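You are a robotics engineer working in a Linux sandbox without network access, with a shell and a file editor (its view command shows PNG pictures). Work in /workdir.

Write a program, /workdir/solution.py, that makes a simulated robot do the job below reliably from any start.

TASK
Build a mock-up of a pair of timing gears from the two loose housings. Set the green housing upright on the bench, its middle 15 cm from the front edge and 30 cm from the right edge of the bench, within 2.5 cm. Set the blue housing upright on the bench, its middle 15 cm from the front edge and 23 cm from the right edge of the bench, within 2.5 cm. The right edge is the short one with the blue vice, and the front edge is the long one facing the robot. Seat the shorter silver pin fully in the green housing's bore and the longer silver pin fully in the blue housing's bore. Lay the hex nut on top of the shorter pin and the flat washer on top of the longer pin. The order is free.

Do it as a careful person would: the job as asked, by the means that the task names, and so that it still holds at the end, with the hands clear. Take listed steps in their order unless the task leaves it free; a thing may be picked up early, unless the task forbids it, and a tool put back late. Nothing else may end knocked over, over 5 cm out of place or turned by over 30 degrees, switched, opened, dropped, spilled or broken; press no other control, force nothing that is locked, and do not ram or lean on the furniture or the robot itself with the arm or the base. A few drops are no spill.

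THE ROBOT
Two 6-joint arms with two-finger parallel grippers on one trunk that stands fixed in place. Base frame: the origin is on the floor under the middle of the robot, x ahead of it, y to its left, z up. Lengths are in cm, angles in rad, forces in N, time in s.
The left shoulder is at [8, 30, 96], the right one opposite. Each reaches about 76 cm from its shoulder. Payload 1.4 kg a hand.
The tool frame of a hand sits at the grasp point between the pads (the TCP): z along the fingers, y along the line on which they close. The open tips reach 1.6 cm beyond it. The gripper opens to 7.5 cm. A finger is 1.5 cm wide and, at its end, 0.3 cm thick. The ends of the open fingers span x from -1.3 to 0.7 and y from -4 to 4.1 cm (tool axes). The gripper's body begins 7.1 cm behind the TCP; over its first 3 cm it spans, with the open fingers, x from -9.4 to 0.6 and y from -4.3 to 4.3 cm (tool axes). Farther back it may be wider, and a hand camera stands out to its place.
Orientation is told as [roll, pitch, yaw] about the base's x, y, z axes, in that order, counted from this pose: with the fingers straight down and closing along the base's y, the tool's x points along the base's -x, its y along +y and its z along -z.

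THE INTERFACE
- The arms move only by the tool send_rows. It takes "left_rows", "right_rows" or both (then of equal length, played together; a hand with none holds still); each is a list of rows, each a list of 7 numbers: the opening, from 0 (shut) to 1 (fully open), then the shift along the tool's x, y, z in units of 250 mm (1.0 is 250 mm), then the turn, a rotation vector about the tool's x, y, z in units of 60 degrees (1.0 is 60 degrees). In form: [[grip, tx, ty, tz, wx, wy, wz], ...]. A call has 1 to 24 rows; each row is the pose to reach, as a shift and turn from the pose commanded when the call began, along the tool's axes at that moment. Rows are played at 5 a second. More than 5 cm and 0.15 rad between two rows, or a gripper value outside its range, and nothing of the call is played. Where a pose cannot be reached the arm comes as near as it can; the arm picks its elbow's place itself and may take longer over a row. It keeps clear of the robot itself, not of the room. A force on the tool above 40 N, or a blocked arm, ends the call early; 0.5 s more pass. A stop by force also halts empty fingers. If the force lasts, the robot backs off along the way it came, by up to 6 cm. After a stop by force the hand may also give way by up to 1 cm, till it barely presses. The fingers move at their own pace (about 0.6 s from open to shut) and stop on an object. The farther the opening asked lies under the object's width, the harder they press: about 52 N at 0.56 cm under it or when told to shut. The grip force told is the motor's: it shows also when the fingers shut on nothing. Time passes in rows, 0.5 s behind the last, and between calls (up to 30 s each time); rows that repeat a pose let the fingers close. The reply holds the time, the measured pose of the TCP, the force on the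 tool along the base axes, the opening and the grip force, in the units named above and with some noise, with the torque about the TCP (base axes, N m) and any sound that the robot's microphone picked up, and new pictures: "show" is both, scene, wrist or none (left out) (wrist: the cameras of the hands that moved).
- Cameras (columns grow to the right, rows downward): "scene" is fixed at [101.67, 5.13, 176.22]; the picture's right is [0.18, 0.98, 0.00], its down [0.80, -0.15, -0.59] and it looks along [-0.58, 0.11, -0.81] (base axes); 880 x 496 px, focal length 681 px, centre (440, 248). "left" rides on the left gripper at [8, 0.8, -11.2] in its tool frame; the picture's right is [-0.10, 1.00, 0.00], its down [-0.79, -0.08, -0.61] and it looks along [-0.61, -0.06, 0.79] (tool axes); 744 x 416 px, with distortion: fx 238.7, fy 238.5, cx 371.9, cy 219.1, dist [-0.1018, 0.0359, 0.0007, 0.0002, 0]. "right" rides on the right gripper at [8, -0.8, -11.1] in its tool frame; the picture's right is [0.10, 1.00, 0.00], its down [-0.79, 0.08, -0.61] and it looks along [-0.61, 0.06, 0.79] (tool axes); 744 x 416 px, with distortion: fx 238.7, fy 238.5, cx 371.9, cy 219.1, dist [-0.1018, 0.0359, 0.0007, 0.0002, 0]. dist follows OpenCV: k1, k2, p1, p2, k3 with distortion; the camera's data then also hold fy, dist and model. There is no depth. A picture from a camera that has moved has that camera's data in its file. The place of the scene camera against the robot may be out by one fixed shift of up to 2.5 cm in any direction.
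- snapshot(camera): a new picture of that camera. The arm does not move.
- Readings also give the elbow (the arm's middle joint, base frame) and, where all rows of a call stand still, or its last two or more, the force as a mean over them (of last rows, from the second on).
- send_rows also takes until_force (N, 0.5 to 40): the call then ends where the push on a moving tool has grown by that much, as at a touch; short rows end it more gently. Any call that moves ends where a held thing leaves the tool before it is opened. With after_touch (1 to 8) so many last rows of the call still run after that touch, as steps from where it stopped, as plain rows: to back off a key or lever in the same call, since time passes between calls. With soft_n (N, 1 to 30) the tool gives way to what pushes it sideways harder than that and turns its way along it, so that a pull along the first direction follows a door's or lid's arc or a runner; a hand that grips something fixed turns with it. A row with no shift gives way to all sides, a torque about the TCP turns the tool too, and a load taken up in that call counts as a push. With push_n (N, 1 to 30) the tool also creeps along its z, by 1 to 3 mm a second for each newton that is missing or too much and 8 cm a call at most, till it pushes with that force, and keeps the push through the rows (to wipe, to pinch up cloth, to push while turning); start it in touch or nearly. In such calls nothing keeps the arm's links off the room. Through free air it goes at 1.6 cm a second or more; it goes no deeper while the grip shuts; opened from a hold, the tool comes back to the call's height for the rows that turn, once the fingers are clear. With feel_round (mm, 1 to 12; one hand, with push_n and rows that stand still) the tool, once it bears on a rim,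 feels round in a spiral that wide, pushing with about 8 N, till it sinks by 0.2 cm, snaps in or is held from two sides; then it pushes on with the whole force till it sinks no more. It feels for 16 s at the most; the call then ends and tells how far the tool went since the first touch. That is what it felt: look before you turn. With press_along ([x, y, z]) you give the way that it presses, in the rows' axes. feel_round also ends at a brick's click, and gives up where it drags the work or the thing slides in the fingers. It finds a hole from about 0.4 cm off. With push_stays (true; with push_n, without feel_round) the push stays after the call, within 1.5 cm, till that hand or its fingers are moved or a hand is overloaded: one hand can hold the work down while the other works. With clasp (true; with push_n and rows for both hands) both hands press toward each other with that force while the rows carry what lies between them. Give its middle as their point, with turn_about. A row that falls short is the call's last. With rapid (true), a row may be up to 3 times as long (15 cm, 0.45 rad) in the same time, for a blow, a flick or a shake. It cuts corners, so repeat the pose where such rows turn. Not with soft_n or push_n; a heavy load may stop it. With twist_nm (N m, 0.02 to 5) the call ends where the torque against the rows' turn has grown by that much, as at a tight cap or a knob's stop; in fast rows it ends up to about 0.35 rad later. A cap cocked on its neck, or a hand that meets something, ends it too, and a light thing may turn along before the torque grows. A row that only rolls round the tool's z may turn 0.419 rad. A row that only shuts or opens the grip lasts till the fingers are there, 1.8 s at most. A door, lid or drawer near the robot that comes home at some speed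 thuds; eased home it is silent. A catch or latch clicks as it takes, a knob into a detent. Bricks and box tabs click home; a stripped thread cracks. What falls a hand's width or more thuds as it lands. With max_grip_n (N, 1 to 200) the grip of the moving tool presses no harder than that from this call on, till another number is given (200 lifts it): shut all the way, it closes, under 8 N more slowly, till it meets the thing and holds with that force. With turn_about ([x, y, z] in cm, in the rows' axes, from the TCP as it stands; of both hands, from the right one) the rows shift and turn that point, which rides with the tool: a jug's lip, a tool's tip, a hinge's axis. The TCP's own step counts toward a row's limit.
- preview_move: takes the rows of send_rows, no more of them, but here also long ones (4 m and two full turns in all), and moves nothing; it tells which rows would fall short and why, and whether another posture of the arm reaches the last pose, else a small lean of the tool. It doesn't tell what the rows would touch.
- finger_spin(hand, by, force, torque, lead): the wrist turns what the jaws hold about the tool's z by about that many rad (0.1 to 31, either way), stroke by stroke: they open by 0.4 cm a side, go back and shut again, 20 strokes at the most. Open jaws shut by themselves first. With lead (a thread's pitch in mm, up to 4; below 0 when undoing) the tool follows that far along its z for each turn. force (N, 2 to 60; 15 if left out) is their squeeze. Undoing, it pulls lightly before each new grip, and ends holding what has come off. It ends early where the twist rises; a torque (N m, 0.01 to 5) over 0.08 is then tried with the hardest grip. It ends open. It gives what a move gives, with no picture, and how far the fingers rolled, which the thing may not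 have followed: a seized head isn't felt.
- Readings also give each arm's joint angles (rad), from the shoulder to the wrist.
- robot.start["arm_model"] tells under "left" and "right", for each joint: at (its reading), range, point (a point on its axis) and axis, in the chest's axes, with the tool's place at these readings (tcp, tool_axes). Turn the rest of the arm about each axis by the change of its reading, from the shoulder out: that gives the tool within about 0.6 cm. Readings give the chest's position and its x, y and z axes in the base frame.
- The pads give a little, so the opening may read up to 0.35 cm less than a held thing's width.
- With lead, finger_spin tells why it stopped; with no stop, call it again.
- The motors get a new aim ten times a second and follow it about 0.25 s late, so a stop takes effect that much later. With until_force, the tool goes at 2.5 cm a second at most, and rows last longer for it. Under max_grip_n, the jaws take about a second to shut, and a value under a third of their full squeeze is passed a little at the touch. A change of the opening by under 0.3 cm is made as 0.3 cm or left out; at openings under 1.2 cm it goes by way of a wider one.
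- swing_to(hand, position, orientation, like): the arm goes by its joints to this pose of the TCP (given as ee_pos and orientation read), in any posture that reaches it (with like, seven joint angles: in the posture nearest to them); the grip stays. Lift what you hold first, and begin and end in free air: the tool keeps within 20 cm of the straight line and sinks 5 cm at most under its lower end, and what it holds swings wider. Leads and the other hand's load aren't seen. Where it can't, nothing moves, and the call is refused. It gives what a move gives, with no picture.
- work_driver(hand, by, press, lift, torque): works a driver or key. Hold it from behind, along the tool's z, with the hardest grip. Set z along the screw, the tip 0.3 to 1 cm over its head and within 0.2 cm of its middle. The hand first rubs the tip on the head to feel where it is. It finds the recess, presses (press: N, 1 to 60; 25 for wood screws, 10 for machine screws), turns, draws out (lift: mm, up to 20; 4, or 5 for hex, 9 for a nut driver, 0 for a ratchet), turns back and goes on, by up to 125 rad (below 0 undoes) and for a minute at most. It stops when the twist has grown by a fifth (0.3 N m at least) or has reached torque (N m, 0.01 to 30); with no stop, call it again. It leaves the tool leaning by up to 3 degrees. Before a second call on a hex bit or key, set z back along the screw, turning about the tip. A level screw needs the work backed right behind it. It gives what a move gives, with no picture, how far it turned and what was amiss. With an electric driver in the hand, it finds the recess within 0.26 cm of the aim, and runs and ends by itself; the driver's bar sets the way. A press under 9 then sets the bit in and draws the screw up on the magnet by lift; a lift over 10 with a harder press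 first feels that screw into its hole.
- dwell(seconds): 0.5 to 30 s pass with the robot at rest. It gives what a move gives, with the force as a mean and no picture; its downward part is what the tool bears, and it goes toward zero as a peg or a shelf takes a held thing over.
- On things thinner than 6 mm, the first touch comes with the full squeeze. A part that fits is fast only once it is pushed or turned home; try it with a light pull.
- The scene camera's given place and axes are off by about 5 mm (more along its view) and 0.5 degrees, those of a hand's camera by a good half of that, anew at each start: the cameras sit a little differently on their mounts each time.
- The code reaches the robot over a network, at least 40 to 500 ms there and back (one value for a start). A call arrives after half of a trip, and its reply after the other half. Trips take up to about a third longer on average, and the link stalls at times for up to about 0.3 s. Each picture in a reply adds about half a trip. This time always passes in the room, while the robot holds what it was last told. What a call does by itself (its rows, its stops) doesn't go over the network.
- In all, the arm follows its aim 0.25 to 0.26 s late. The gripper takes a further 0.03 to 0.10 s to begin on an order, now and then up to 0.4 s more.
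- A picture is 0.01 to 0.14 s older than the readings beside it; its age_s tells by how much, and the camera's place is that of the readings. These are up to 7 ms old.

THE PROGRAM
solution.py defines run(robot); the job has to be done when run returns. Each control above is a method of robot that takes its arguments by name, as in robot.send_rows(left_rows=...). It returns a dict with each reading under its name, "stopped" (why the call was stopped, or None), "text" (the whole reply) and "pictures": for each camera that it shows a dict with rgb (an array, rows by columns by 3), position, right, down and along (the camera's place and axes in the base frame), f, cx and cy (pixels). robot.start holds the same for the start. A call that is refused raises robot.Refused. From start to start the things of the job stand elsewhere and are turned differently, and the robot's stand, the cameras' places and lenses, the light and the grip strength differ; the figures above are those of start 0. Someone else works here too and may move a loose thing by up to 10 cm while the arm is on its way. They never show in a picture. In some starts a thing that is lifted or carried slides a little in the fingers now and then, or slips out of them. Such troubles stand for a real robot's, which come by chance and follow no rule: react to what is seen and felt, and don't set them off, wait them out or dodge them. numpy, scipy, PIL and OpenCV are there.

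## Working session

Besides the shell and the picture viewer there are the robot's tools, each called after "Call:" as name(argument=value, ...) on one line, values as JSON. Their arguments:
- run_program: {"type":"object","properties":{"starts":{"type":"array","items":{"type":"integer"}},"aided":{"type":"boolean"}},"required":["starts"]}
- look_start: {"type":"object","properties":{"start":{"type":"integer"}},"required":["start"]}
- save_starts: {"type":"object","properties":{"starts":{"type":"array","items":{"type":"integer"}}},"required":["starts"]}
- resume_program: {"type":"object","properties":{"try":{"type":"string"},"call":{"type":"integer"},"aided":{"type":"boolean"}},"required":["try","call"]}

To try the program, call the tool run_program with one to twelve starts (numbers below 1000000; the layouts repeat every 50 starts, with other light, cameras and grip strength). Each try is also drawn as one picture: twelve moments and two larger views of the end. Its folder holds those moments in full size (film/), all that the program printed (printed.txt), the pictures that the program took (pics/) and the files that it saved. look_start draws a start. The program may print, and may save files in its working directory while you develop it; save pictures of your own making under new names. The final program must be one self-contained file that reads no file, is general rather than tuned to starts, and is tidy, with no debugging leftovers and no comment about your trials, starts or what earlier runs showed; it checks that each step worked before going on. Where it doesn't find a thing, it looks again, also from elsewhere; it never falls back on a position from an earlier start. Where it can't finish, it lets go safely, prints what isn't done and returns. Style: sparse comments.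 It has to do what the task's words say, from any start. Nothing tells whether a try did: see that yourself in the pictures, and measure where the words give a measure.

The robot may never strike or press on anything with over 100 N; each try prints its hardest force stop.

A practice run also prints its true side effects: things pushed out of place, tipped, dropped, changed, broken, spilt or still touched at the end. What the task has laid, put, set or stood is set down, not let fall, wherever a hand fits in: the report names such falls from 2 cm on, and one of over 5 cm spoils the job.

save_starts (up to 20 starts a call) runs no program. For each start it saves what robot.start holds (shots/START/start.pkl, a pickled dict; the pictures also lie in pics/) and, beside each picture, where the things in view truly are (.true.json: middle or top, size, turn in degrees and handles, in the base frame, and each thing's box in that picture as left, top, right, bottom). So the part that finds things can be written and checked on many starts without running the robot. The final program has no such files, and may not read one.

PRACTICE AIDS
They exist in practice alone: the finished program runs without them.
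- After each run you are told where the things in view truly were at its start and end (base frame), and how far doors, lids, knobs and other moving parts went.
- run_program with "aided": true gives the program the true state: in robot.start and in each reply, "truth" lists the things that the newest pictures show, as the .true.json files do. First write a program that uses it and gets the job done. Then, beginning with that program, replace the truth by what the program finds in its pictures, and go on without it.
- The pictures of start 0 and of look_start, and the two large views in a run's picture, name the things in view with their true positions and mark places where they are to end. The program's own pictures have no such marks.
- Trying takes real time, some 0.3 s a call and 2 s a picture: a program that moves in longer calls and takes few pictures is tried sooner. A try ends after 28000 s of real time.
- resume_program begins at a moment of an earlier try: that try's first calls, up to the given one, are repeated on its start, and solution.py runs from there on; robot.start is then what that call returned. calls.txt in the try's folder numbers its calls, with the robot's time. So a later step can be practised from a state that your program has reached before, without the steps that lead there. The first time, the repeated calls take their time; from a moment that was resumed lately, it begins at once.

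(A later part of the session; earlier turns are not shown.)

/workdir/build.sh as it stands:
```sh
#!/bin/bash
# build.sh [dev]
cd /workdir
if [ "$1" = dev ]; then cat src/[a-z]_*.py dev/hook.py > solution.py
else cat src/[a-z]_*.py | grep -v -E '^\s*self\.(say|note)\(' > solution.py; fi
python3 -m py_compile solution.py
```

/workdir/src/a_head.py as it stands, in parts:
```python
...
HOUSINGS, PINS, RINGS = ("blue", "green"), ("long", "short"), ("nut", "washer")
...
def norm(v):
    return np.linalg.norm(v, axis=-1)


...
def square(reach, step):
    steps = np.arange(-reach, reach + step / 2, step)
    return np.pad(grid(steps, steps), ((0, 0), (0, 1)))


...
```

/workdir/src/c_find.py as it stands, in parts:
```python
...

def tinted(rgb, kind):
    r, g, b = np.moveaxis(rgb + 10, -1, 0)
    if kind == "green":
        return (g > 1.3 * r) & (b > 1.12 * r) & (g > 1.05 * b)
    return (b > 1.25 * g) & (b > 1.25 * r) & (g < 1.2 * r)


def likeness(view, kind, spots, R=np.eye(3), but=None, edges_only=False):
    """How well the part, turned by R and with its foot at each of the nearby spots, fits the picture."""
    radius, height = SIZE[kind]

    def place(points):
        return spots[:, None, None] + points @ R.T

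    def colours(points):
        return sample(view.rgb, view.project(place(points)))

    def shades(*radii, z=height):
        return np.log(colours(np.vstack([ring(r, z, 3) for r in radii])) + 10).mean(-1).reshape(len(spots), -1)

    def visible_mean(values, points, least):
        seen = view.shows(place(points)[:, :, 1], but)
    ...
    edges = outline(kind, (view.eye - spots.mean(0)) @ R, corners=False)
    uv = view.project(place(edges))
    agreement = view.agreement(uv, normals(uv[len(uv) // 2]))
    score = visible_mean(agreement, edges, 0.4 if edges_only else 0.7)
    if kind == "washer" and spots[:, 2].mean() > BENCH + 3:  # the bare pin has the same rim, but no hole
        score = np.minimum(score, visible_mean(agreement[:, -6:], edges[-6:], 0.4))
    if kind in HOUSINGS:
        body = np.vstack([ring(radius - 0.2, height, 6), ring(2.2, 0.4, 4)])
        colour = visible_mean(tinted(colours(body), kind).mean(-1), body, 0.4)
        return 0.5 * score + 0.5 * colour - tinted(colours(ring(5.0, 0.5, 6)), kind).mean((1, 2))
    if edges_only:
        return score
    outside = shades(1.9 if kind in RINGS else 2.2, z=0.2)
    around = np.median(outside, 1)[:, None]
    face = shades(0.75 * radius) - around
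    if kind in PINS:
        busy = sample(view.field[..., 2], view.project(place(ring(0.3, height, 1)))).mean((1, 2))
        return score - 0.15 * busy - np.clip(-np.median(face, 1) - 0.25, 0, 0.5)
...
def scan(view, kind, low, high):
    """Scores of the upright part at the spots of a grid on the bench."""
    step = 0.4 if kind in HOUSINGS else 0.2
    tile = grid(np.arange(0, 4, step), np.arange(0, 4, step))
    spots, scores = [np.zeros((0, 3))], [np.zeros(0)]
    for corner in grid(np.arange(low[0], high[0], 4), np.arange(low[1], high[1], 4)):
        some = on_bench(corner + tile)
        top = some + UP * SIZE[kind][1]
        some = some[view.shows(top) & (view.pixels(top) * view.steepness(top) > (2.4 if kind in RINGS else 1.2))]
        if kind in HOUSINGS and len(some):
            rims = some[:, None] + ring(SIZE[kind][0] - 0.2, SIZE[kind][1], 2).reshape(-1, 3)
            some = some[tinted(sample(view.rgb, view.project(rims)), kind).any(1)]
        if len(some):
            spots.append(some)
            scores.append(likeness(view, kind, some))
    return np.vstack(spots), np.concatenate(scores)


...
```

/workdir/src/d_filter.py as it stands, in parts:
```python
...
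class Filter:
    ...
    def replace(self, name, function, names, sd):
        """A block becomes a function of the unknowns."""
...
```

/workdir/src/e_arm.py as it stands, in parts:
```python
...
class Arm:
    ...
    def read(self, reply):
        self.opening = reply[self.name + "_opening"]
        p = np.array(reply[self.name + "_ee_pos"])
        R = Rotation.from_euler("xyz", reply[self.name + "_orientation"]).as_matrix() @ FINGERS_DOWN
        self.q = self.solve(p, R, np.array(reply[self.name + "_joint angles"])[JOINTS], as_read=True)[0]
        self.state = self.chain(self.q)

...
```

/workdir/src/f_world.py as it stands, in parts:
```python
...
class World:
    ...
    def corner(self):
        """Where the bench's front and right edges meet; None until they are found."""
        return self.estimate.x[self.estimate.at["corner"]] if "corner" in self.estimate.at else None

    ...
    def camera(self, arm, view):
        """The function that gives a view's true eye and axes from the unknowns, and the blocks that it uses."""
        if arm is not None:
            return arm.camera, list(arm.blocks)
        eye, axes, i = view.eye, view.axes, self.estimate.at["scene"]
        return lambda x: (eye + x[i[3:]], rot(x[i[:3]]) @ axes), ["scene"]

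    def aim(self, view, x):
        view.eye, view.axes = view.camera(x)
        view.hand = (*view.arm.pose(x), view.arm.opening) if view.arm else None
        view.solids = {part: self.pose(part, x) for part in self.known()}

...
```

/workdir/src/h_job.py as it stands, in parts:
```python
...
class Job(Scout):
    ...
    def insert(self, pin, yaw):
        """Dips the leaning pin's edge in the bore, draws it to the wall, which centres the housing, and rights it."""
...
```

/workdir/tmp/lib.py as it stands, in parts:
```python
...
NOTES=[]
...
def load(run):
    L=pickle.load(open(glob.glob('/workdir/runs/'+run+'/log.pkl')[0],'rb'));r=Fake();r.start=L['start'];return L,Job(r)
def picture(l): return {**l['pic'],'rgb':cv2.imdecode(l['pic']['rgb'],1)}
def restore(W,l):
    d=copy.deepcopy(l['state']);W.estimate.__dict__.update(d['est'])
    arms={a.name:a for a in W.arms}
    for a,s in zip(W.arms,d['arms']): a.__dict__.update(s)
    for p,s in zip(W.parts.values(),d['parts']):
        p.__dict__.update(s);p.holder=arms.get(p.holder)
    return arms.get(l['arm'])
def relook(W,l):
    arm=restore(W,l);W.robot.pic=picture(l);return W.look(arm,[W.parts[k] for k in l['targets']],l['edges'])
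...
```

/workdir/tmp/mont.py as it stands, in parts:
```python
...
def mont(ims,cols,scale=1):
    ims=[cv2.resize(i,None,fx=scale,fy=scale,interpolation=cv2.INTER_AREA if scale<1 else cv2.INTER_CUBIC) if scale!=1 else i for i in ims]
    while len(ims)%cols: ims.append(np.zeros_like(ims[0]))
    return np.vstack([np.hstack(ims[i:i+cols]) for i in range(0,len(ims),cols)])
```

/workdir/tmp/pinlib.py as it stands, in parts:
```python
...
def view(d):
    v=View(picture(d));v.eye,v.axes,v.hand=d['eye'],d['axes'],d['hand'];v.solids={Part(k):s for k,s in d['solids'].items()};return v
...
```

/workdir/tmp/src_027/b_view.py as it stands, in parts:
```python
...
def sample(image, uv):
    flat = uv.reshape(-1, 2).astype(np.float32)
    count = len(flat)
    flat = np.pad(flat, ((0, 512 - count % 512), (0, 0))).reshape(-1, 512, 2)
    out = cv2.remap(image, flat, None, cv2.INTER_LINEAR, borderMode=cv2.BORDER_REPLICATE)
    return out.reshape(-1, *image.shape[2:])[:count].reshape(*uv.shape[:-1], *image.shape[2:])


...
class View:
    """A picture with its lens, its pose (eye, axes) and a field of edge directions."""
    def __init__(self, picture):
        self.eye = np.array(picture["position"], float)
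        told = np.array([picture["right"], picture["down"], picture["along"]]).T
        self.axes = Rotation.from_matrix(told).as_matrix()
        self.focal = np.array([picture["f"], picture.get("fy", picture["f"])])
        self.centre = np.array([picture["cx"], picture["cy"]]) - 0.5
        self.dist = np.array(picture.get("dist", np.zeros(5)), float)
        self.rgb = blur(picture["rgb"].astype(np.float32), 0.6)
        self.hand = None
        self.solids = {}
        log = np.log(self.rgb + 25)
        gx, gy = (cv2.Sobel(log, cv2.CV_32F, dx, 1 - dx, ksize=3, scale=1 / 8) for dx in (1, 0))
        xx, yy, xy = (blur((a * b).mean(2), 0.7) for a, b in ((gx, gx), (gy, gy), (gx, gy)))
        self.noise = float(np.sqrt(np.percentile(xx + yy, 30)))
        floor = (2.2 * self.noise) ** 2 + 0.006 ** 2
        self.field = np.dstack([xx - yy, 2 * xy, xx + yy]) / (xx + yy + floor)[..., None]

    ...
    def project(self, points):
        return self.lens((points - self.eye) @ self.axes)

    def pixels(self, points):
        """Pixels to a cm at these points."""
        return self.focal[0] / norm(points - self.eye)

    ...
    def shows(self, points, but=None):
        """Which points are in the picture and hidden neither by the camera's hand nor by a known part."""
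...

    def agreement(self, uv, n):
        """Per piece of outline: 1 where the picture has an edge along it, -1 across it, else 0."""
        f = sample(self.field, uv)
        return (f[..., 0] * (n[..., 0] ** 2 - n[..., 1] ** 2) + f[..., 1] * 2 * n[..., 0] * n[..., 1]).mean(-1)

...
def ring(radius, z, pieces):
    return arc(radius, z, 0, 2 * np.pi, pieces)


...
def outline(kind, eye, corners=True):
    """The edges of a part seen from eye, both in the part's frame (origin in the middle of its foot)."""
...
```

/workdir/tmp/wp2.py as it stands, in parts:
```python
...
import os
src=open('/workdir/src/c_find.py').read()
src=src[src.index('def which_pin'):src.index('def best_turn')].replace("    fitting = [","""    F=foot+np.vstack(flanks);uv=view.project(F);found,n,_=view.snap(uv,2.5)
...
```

```bash
cd /workdir && python3 - <<'E'
import re
p='src/b_view.py';s=open(p).read()
s=s.replace("""        log = np.log(self.rgb + 25)
""","""        levels = np.log(self.rgb[::4, ::4].reshape(-1, 3) + 10)
        self.cast = np.exp(np.median(levels - levels.mean(1, keepdims=True), 0))  # most of what shows is grey
        log = np.log(self.rgb + 25)
""")
s=s.replace("""    def agreement(self, uv, n):""",'''    def tinted(self, points, kind):
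        """Which points show in that housing's hue; the vice's blue is greener, the sponge's green yellower."""
        r, g, b = np.moveaxis(sample(self.rgb, self.project(points)) / self.cast + 10, -1, 0)
        if kind == "green":
            return (g > 1.25 * r) & (b - r > 0.52 * (g - r)) & (b - r < 1.2 * (g - r))
        return (b > 1.25 * g) & (b > 1.25 * r) & (g - r < 0.2 * (b - r))

    def agreement(self, uv, n):''')
open(p,'w').write(s)
p='src/c_find.py';s=open(p).read()
a=s.index('def tinted');b=s.index('def likeness');s=s[:a]+s[b:]
s=s.replace("""    def colours(points):
        return sample(view.rgb, view.project(place(points)))

    def shades(*radii, z=height):
        return np.log(colours(np.vstack([ring(r, z, 3) for r in radii])) + 10).mean(-1).reshape(len(spots), -1)
""","""    def shades(*radii, z=height):
        colours = sample(view.rgb, view.project(place(np.vstack([ring(r, z, 3) for r in radii]))))
        return np.log(colours + 10).mean(-1).reshape(len(spots), -1)
""")
s=s.replace("tinted(colours(body), kind)","view.tinted(place(body), kind)").replace("tinted(colours(ring(5.0, 0.5, 6)), kind)","view.tinted(place(ring(5.0, 0.5, 6)), kind)")
s=s.replace("tinted(sample(view.rgb, view.project(rims)), kind)","view.tinted(rims, kind)")
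open(p,'w').write(s)
E
grep -n "tinted\|colours" src/*.py
cat > tmp/hs2.py <<'E'
exec(open('/workdir/tmp/lib.py').read())
import os
def old(s,points,kind):
    r,g,b=np.moveaxis(sample(s.rgb,s.project(points))+10,-1,0)
    return (g>1.3*r)&(b>1.12*r)&(g>1.05*b) if kind=='green' else (b>1.25*g)&(b>1.25*r)&(g<1.2*r)
new=View.tinted
runs=[os.path.basename(os.path.dirname(f)) for f in sorted(glob.glob('/workdir/runs/0[23]*/log.pkl')) if os.path.basename(os.path.dirname(f))[:3]>='026'][int(sys.argv[1])::2]
rows=[];fp=[]
for run in runs:
    L,W=load(run)
    for i,l in list(enumerate(L['looks']))[8::2]:
        arm=restore(W,l);v=View(picture(l));v.arm=arm;v.camera,v.blocks=W.camera(arm,v);W.aim(v,W.estimate.x)
        if W.corner() is None: continue
        for k in HOUSINGS:
            part=W.parts[k]
            if not part.sure or part.holder: continue
            p,R=v.solids[part];e=p+outline(k,(v.eye-p)@R,corners=False)@R.T
            if v.shows(e[:,1],part).mean()<.35 or arm and v.pixels(p)<5: continue
            out=[]
            for f in(old,new):
                View.tinted=f;sc=likeness(v,k,p+square(1.2,.1),R,part,True).max();o=0
                if i%10==8:
                    sp,s=scan(v,k,[28,-45],[72,45]);o=s[norm(sp-p)>5].max(initial=0)
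                out+=[sc,o]
            rows.append((run,i,k,out))
pickle.dump(rows,open(f'/workdir/tmp/hs2_{sys.argv[1]}.pkl','wb'))
E
(python3 tmp/hs2.py 0 & python3 tmp/hs2.py 1; wait) 2>&1 | tail; python3 - <<'E'
import pickle,numpy as np
np.set_printoptions(precision=2,suppress=True,linewidth=200)
R=sum([pickle.load(open(f'/workdir/tmp/hs2_{i}.pkl','rb')) for i in(0,1)],[])
for k in('blue','green'):
    A=np.array([r[3] for r in R if r[2]==k]);print(k,len(A),'old',np.percentile(A[:,0],[0,.5,1,2,5,50]),'new',np.percentile(A[:,2],[0,.5,1,2,5,50]),'false old',np.sort(A[:,1])[-5:],'new',np.sort(A[:,3])[-5:])
for r in R:
    if r[3][2]<.6 or r[3][3]>.5: print(r[:3],np.array(r[3]))
E
```

```text
src/b_view.py:78:    def tinted(self, points, kind):
src/c_find.py:40:        colours = sample(view.rgb, view.project(place(np.vstack([ring(r, z, 3) for r in radii]))))
src/c_find.py:41:        return np.log(colours + 10).mean(-1).reshape(len(spots), -1)
src/c_find.py:55:        colour = visible_mean(view.tinted(place(body), kind).mean(-1), body, 0.4)
src/c_find.py:56:        return 0.5 * score + 0.5 * colour - view.tinted(place(ring(5.0, 0.5, 6)), kind).mean((1, 2))
src/c_find.py:86:            some = some[view.tinted(rims, kind).any(1)]
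blue 1501 old [-0.02  0.19  0.36  0.51  0.62  0.8 ] new [-0.03  0.16  0.4   0.55  0.71  0.87] false old [0.56 0.58 0.58 0.74 0.88] new [0.48 0.52 0.54 0.84 0.9 ]
green 1415 old [0.03 0.57 0.64 0.69 0.73 0.86] new [0.02 0.57 0.65 0.69 0.74 0.87] false old [0.46 0.47 0.49 0.5  0.52] new [0.46 0.46 0.46 0.5  0.52]
('026_start118', 22, 'blue') [0.2  0.   0.18 0.  ]
('026_start118', 42, 'green') [0.31 0.   0.31 0.  ]
('026_start150', 50, 'green') [0.58 0.   0.58 0.  ]
('026_start154', 18, 'blue') [0.01 0.74 0.01 0.84]
('027_start151', 18, 'green') [0.73 0.5  0.73 0.5 ]
('028_start22', 22, 'blue') [0.21 0.   0.18 0.  ]
('028_start26', 10, 'blue') [0.15 0.   0.15 0.  ]
('028_start26', 12, 'blue') [0.12 0.   0.12 0.  ]
('028_start26', 16, 'blue') [0.05 0.   0.05 0.  ]
('028_start26', 18, 'blue') [0.06 0.25 0.06 0.  ]
('028_start26', 50, 'green') [0.29 0.   0.29 0.  ]
('028_start30', 28, 'blue') [0.54 0.29 0.55 0.31]
('029_start34', 18, 'blue') [-0.02  0.88 -0.03  0.9 ]
('029_start36', 36, 'green') [0.39 0.   0.39 0.  ]
('029_start72', 22, 'blue') [0.18 0.   0.15 0.  ]
('030_start75', 38, 'blue') [0.46 0.31 0.54 0.17]
('030_start75', 52, 'blue') [0.41 0.   0.49 0.  ]
('030_start86', 66, 'green') [0.48 0.   0.48 0.  ]
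('030_start86', 74, 'green') [0.55 0.   0.55 0.  ]
('031_start122', 26, 'blue') [0.14 0.   0.15 0.  ]
('031_start80', 28, 'blue') [0.67 0.52 0.7  0.52]
('026_start115', 22, 'blue') [0.39 0.   0.43 0.  ]
('026_start117', 42, 'blue') [0.71 0.   0.48 0.  ]
('026_start119', 74, 'green') [0.58 0.   0.59 0.  ]
('027_start156', 30, 'green') [0.57 0.   0.57 0.  ]
('027_start160', 18, 'green') [0.69 0.52 0.69 0.52]
('027_start160', 30, 'blue') [0.21 0.   0.17 0.  ]
('028_start21', 34, 'green') [0.64 0.   0.6  0.  ]
('028_start25', 26, 'blue') [0.32 0.   0.4  0.  ]
('028_start31', 44, 'blue') [0.43 0.   0.47 0.  ]
('029_start73', 22, 'blue') [0.38 0.   0.39 0.  ]
('029_start81', 24, 'blue') [0.36 0.   0.4  0.  ]
('030_start83', 24, 'blue') [0.75 0.   0.46 0.  ]
('030_start83', 54, 'blue') [0.46 0.   0.49 0.  ]
('030_start83', 66, 'blue') [0.45 0.   0.46 0.  ]
('030_start87', 22, 'blue') [0.65 0.   0.45 0.  ]
('030_start87', 24, 'blue') [0.46 0.   0.49 0.  ]
('030_start87', 36, 'blue') [0.31 0.   0.4  0.  ]
('030_start87', 58, 'blue') [0.73 0.27 0.5  0.  ]
('030_start87', 68, 'blue') [0.38 0.26 0.46 0.03]
('031_start121', 10, 'blue') [0.53 0.   0.5  0.  ]
('031_start121', 12, 'green') [0.5 0.  0.5 0. ]
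('031_start121', 28, 'blue') [0.32 0.23 0.32 0.  ]
('031_start123', 22, 'blue') [0.28 0.   0.32 0.  ]
('031_start34', 24, 'green') [0.03 0.   0.02 0.  ]
('031_start34', 28, 'blue') [0.59 0.53 0.67 0.54]
```

```bash
cd /workdir && cat > tmp/hs3.py <<'E'
exec(open('/workdir/tmp/lib.py').read());sys.path.insert(0,'/workdir/tmp');from mont import mont
cases=[('026_start117',42),('030_start83',24),('030_start87',22),('030_start87',58),('030_start87',68),('030_start83',66),('028_start26',12),('031_start121',28),('031_start123',22)]
ims=[]
for run,i in cases:
    L,W=load(run);l=L['looks'][i];arm=restore(W,l);pic=picture(l);v=View(pic);v.arm=arm;v.camera,v.blocks=W.camera(arm,v);W.aim(v,W.estimate.x)
    part=W.parts['blue'];p,R=v.solids[part];P=p+ring(2.2,.4,4).reshape(-1,3)
    print(run,i,l['arm'],'cast',v.cast,'col',np.median(sample(v.rgb,v.project(P)),0),'est',p,'true',l['truth'].get('blue',{}).get('centre'))
    im=np.ascontiguousarray(pic['rgb'][...,::-1]);cv2.circle(im,tuple(int(k) for k in v.project(p)),5,(0,0,255),2);ims.append(cv2.resize(im,(560,312)))
cv2.imwrite('/workdir/tmp/a.png',mont(ims,3))
E
python3 tmp/hs3.py
```

```text
026_start117 42 right cast [1.07 1.02 0.91] col [54.38 54.18 86.77] est [55.62 -9.   82.  ] true [56.9, -8.4, 83.1]
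030_start83 24 right cast [1.04 1.02 0.94] col [17.63 29.11 76.32] est [ 47.31 -24.83  82.  ] true [47.0, -25.5, 83.1]
030_start87 22 right cast [1.05 1.02 0.94] col [23.78 30.85 75.82] est [ 40.08 -28.55  82.  ] true [40.4, -28.5, 83.1]
030_start87 58 right cast [1.05 1.02 0.93] col [30.57 37.27 97.39] est [ 40.1  -28.61  82.  ] true [40.4, -28.5, 83.1]
030_start87 68 right cast [1.05 1.02 0.93] col [23.52 31.32 69.95] est [ 40.1  -28.59  82.  ] true [40.4, -28.5, 83.1]
030_start83 66 right cast [1.04 1.02 0.94] col [24.89 28.56 63.68] est [ 47.45 -25.14  82.  ] true [47.0, -25.5, 83.1]
028_start26 12 None cast [1.06 1.01 0.93] col [60.59 57.22 53.99] est [ 47.97 -17.61  82.  ] true [46.2, -16.9, 83.1]
031_start121 28 left cast [1.03 1.01 0.96] col [170.91 168.49 161.97] est [50.41 -2.84 82.  ] true [51.8, -3.3, 83.1]
031_start123 22 left cast [1.04 1.03 0.93] col [24.38 27.3  55.14] est [ 56.31 -13.49  82.  ] true [56.8, -13.2, 83.1]
```

View /workdir/tmp/a.png

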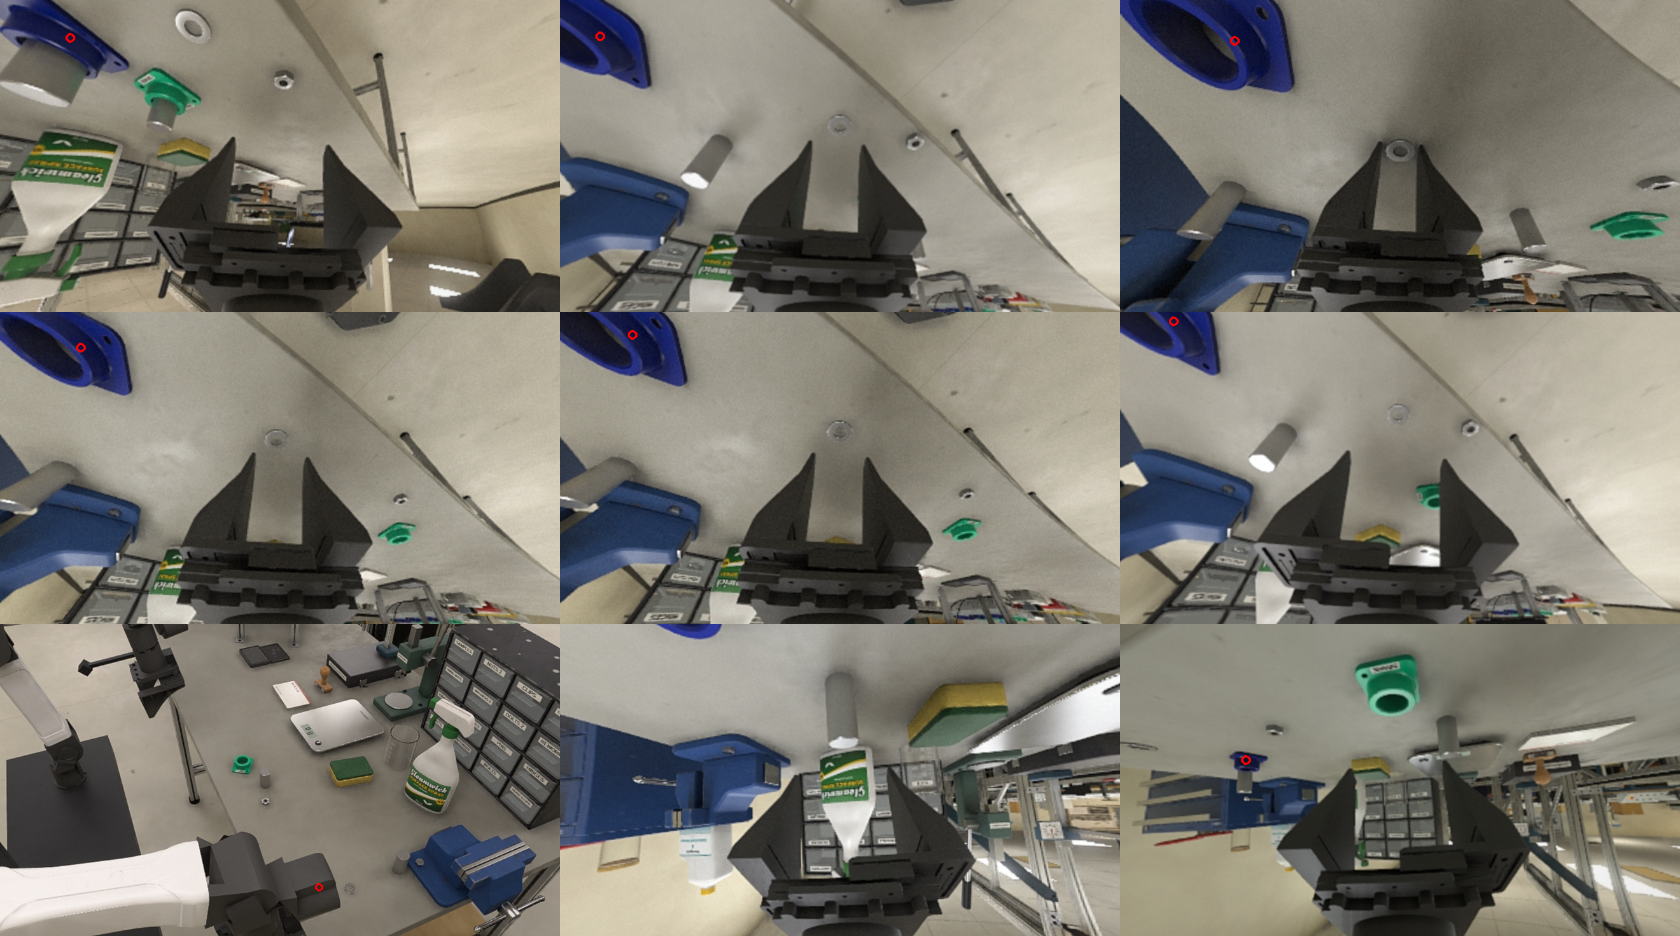

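```bash
cd /workdir && ./build.sh dev && python3 - <<'E'
exec(open('/workdir/tmp/lib.py').read())
L,W=load('033_start46')
for i in(52,61,66):
    NOTES.clear();relook(W,L['looks'][i]);print(i,NOTES)
E
```

```text
52 ['bl 0.87/0.3', 'gr 0.82/0.5', 'lo 0.69/2.0', 'sh 0.47/1.8', 'nu 0.79/1.6', 'wa 0.64/0.3']
61 ['bl 0.87/0.3', 'gr 0.82/0.1', 'lo 0.72/2.0', 'sh 0.39/1.3', 'nu 0.82/1.7', 'wa 0.57/1.5']
66 ['bl 0.88/0.2', 'gr 0.78/0.5', 'lo 0.58/0.4', 'wa 0.55/0.8', 'edges [-0.25  0.2 ] [4 1]']
```

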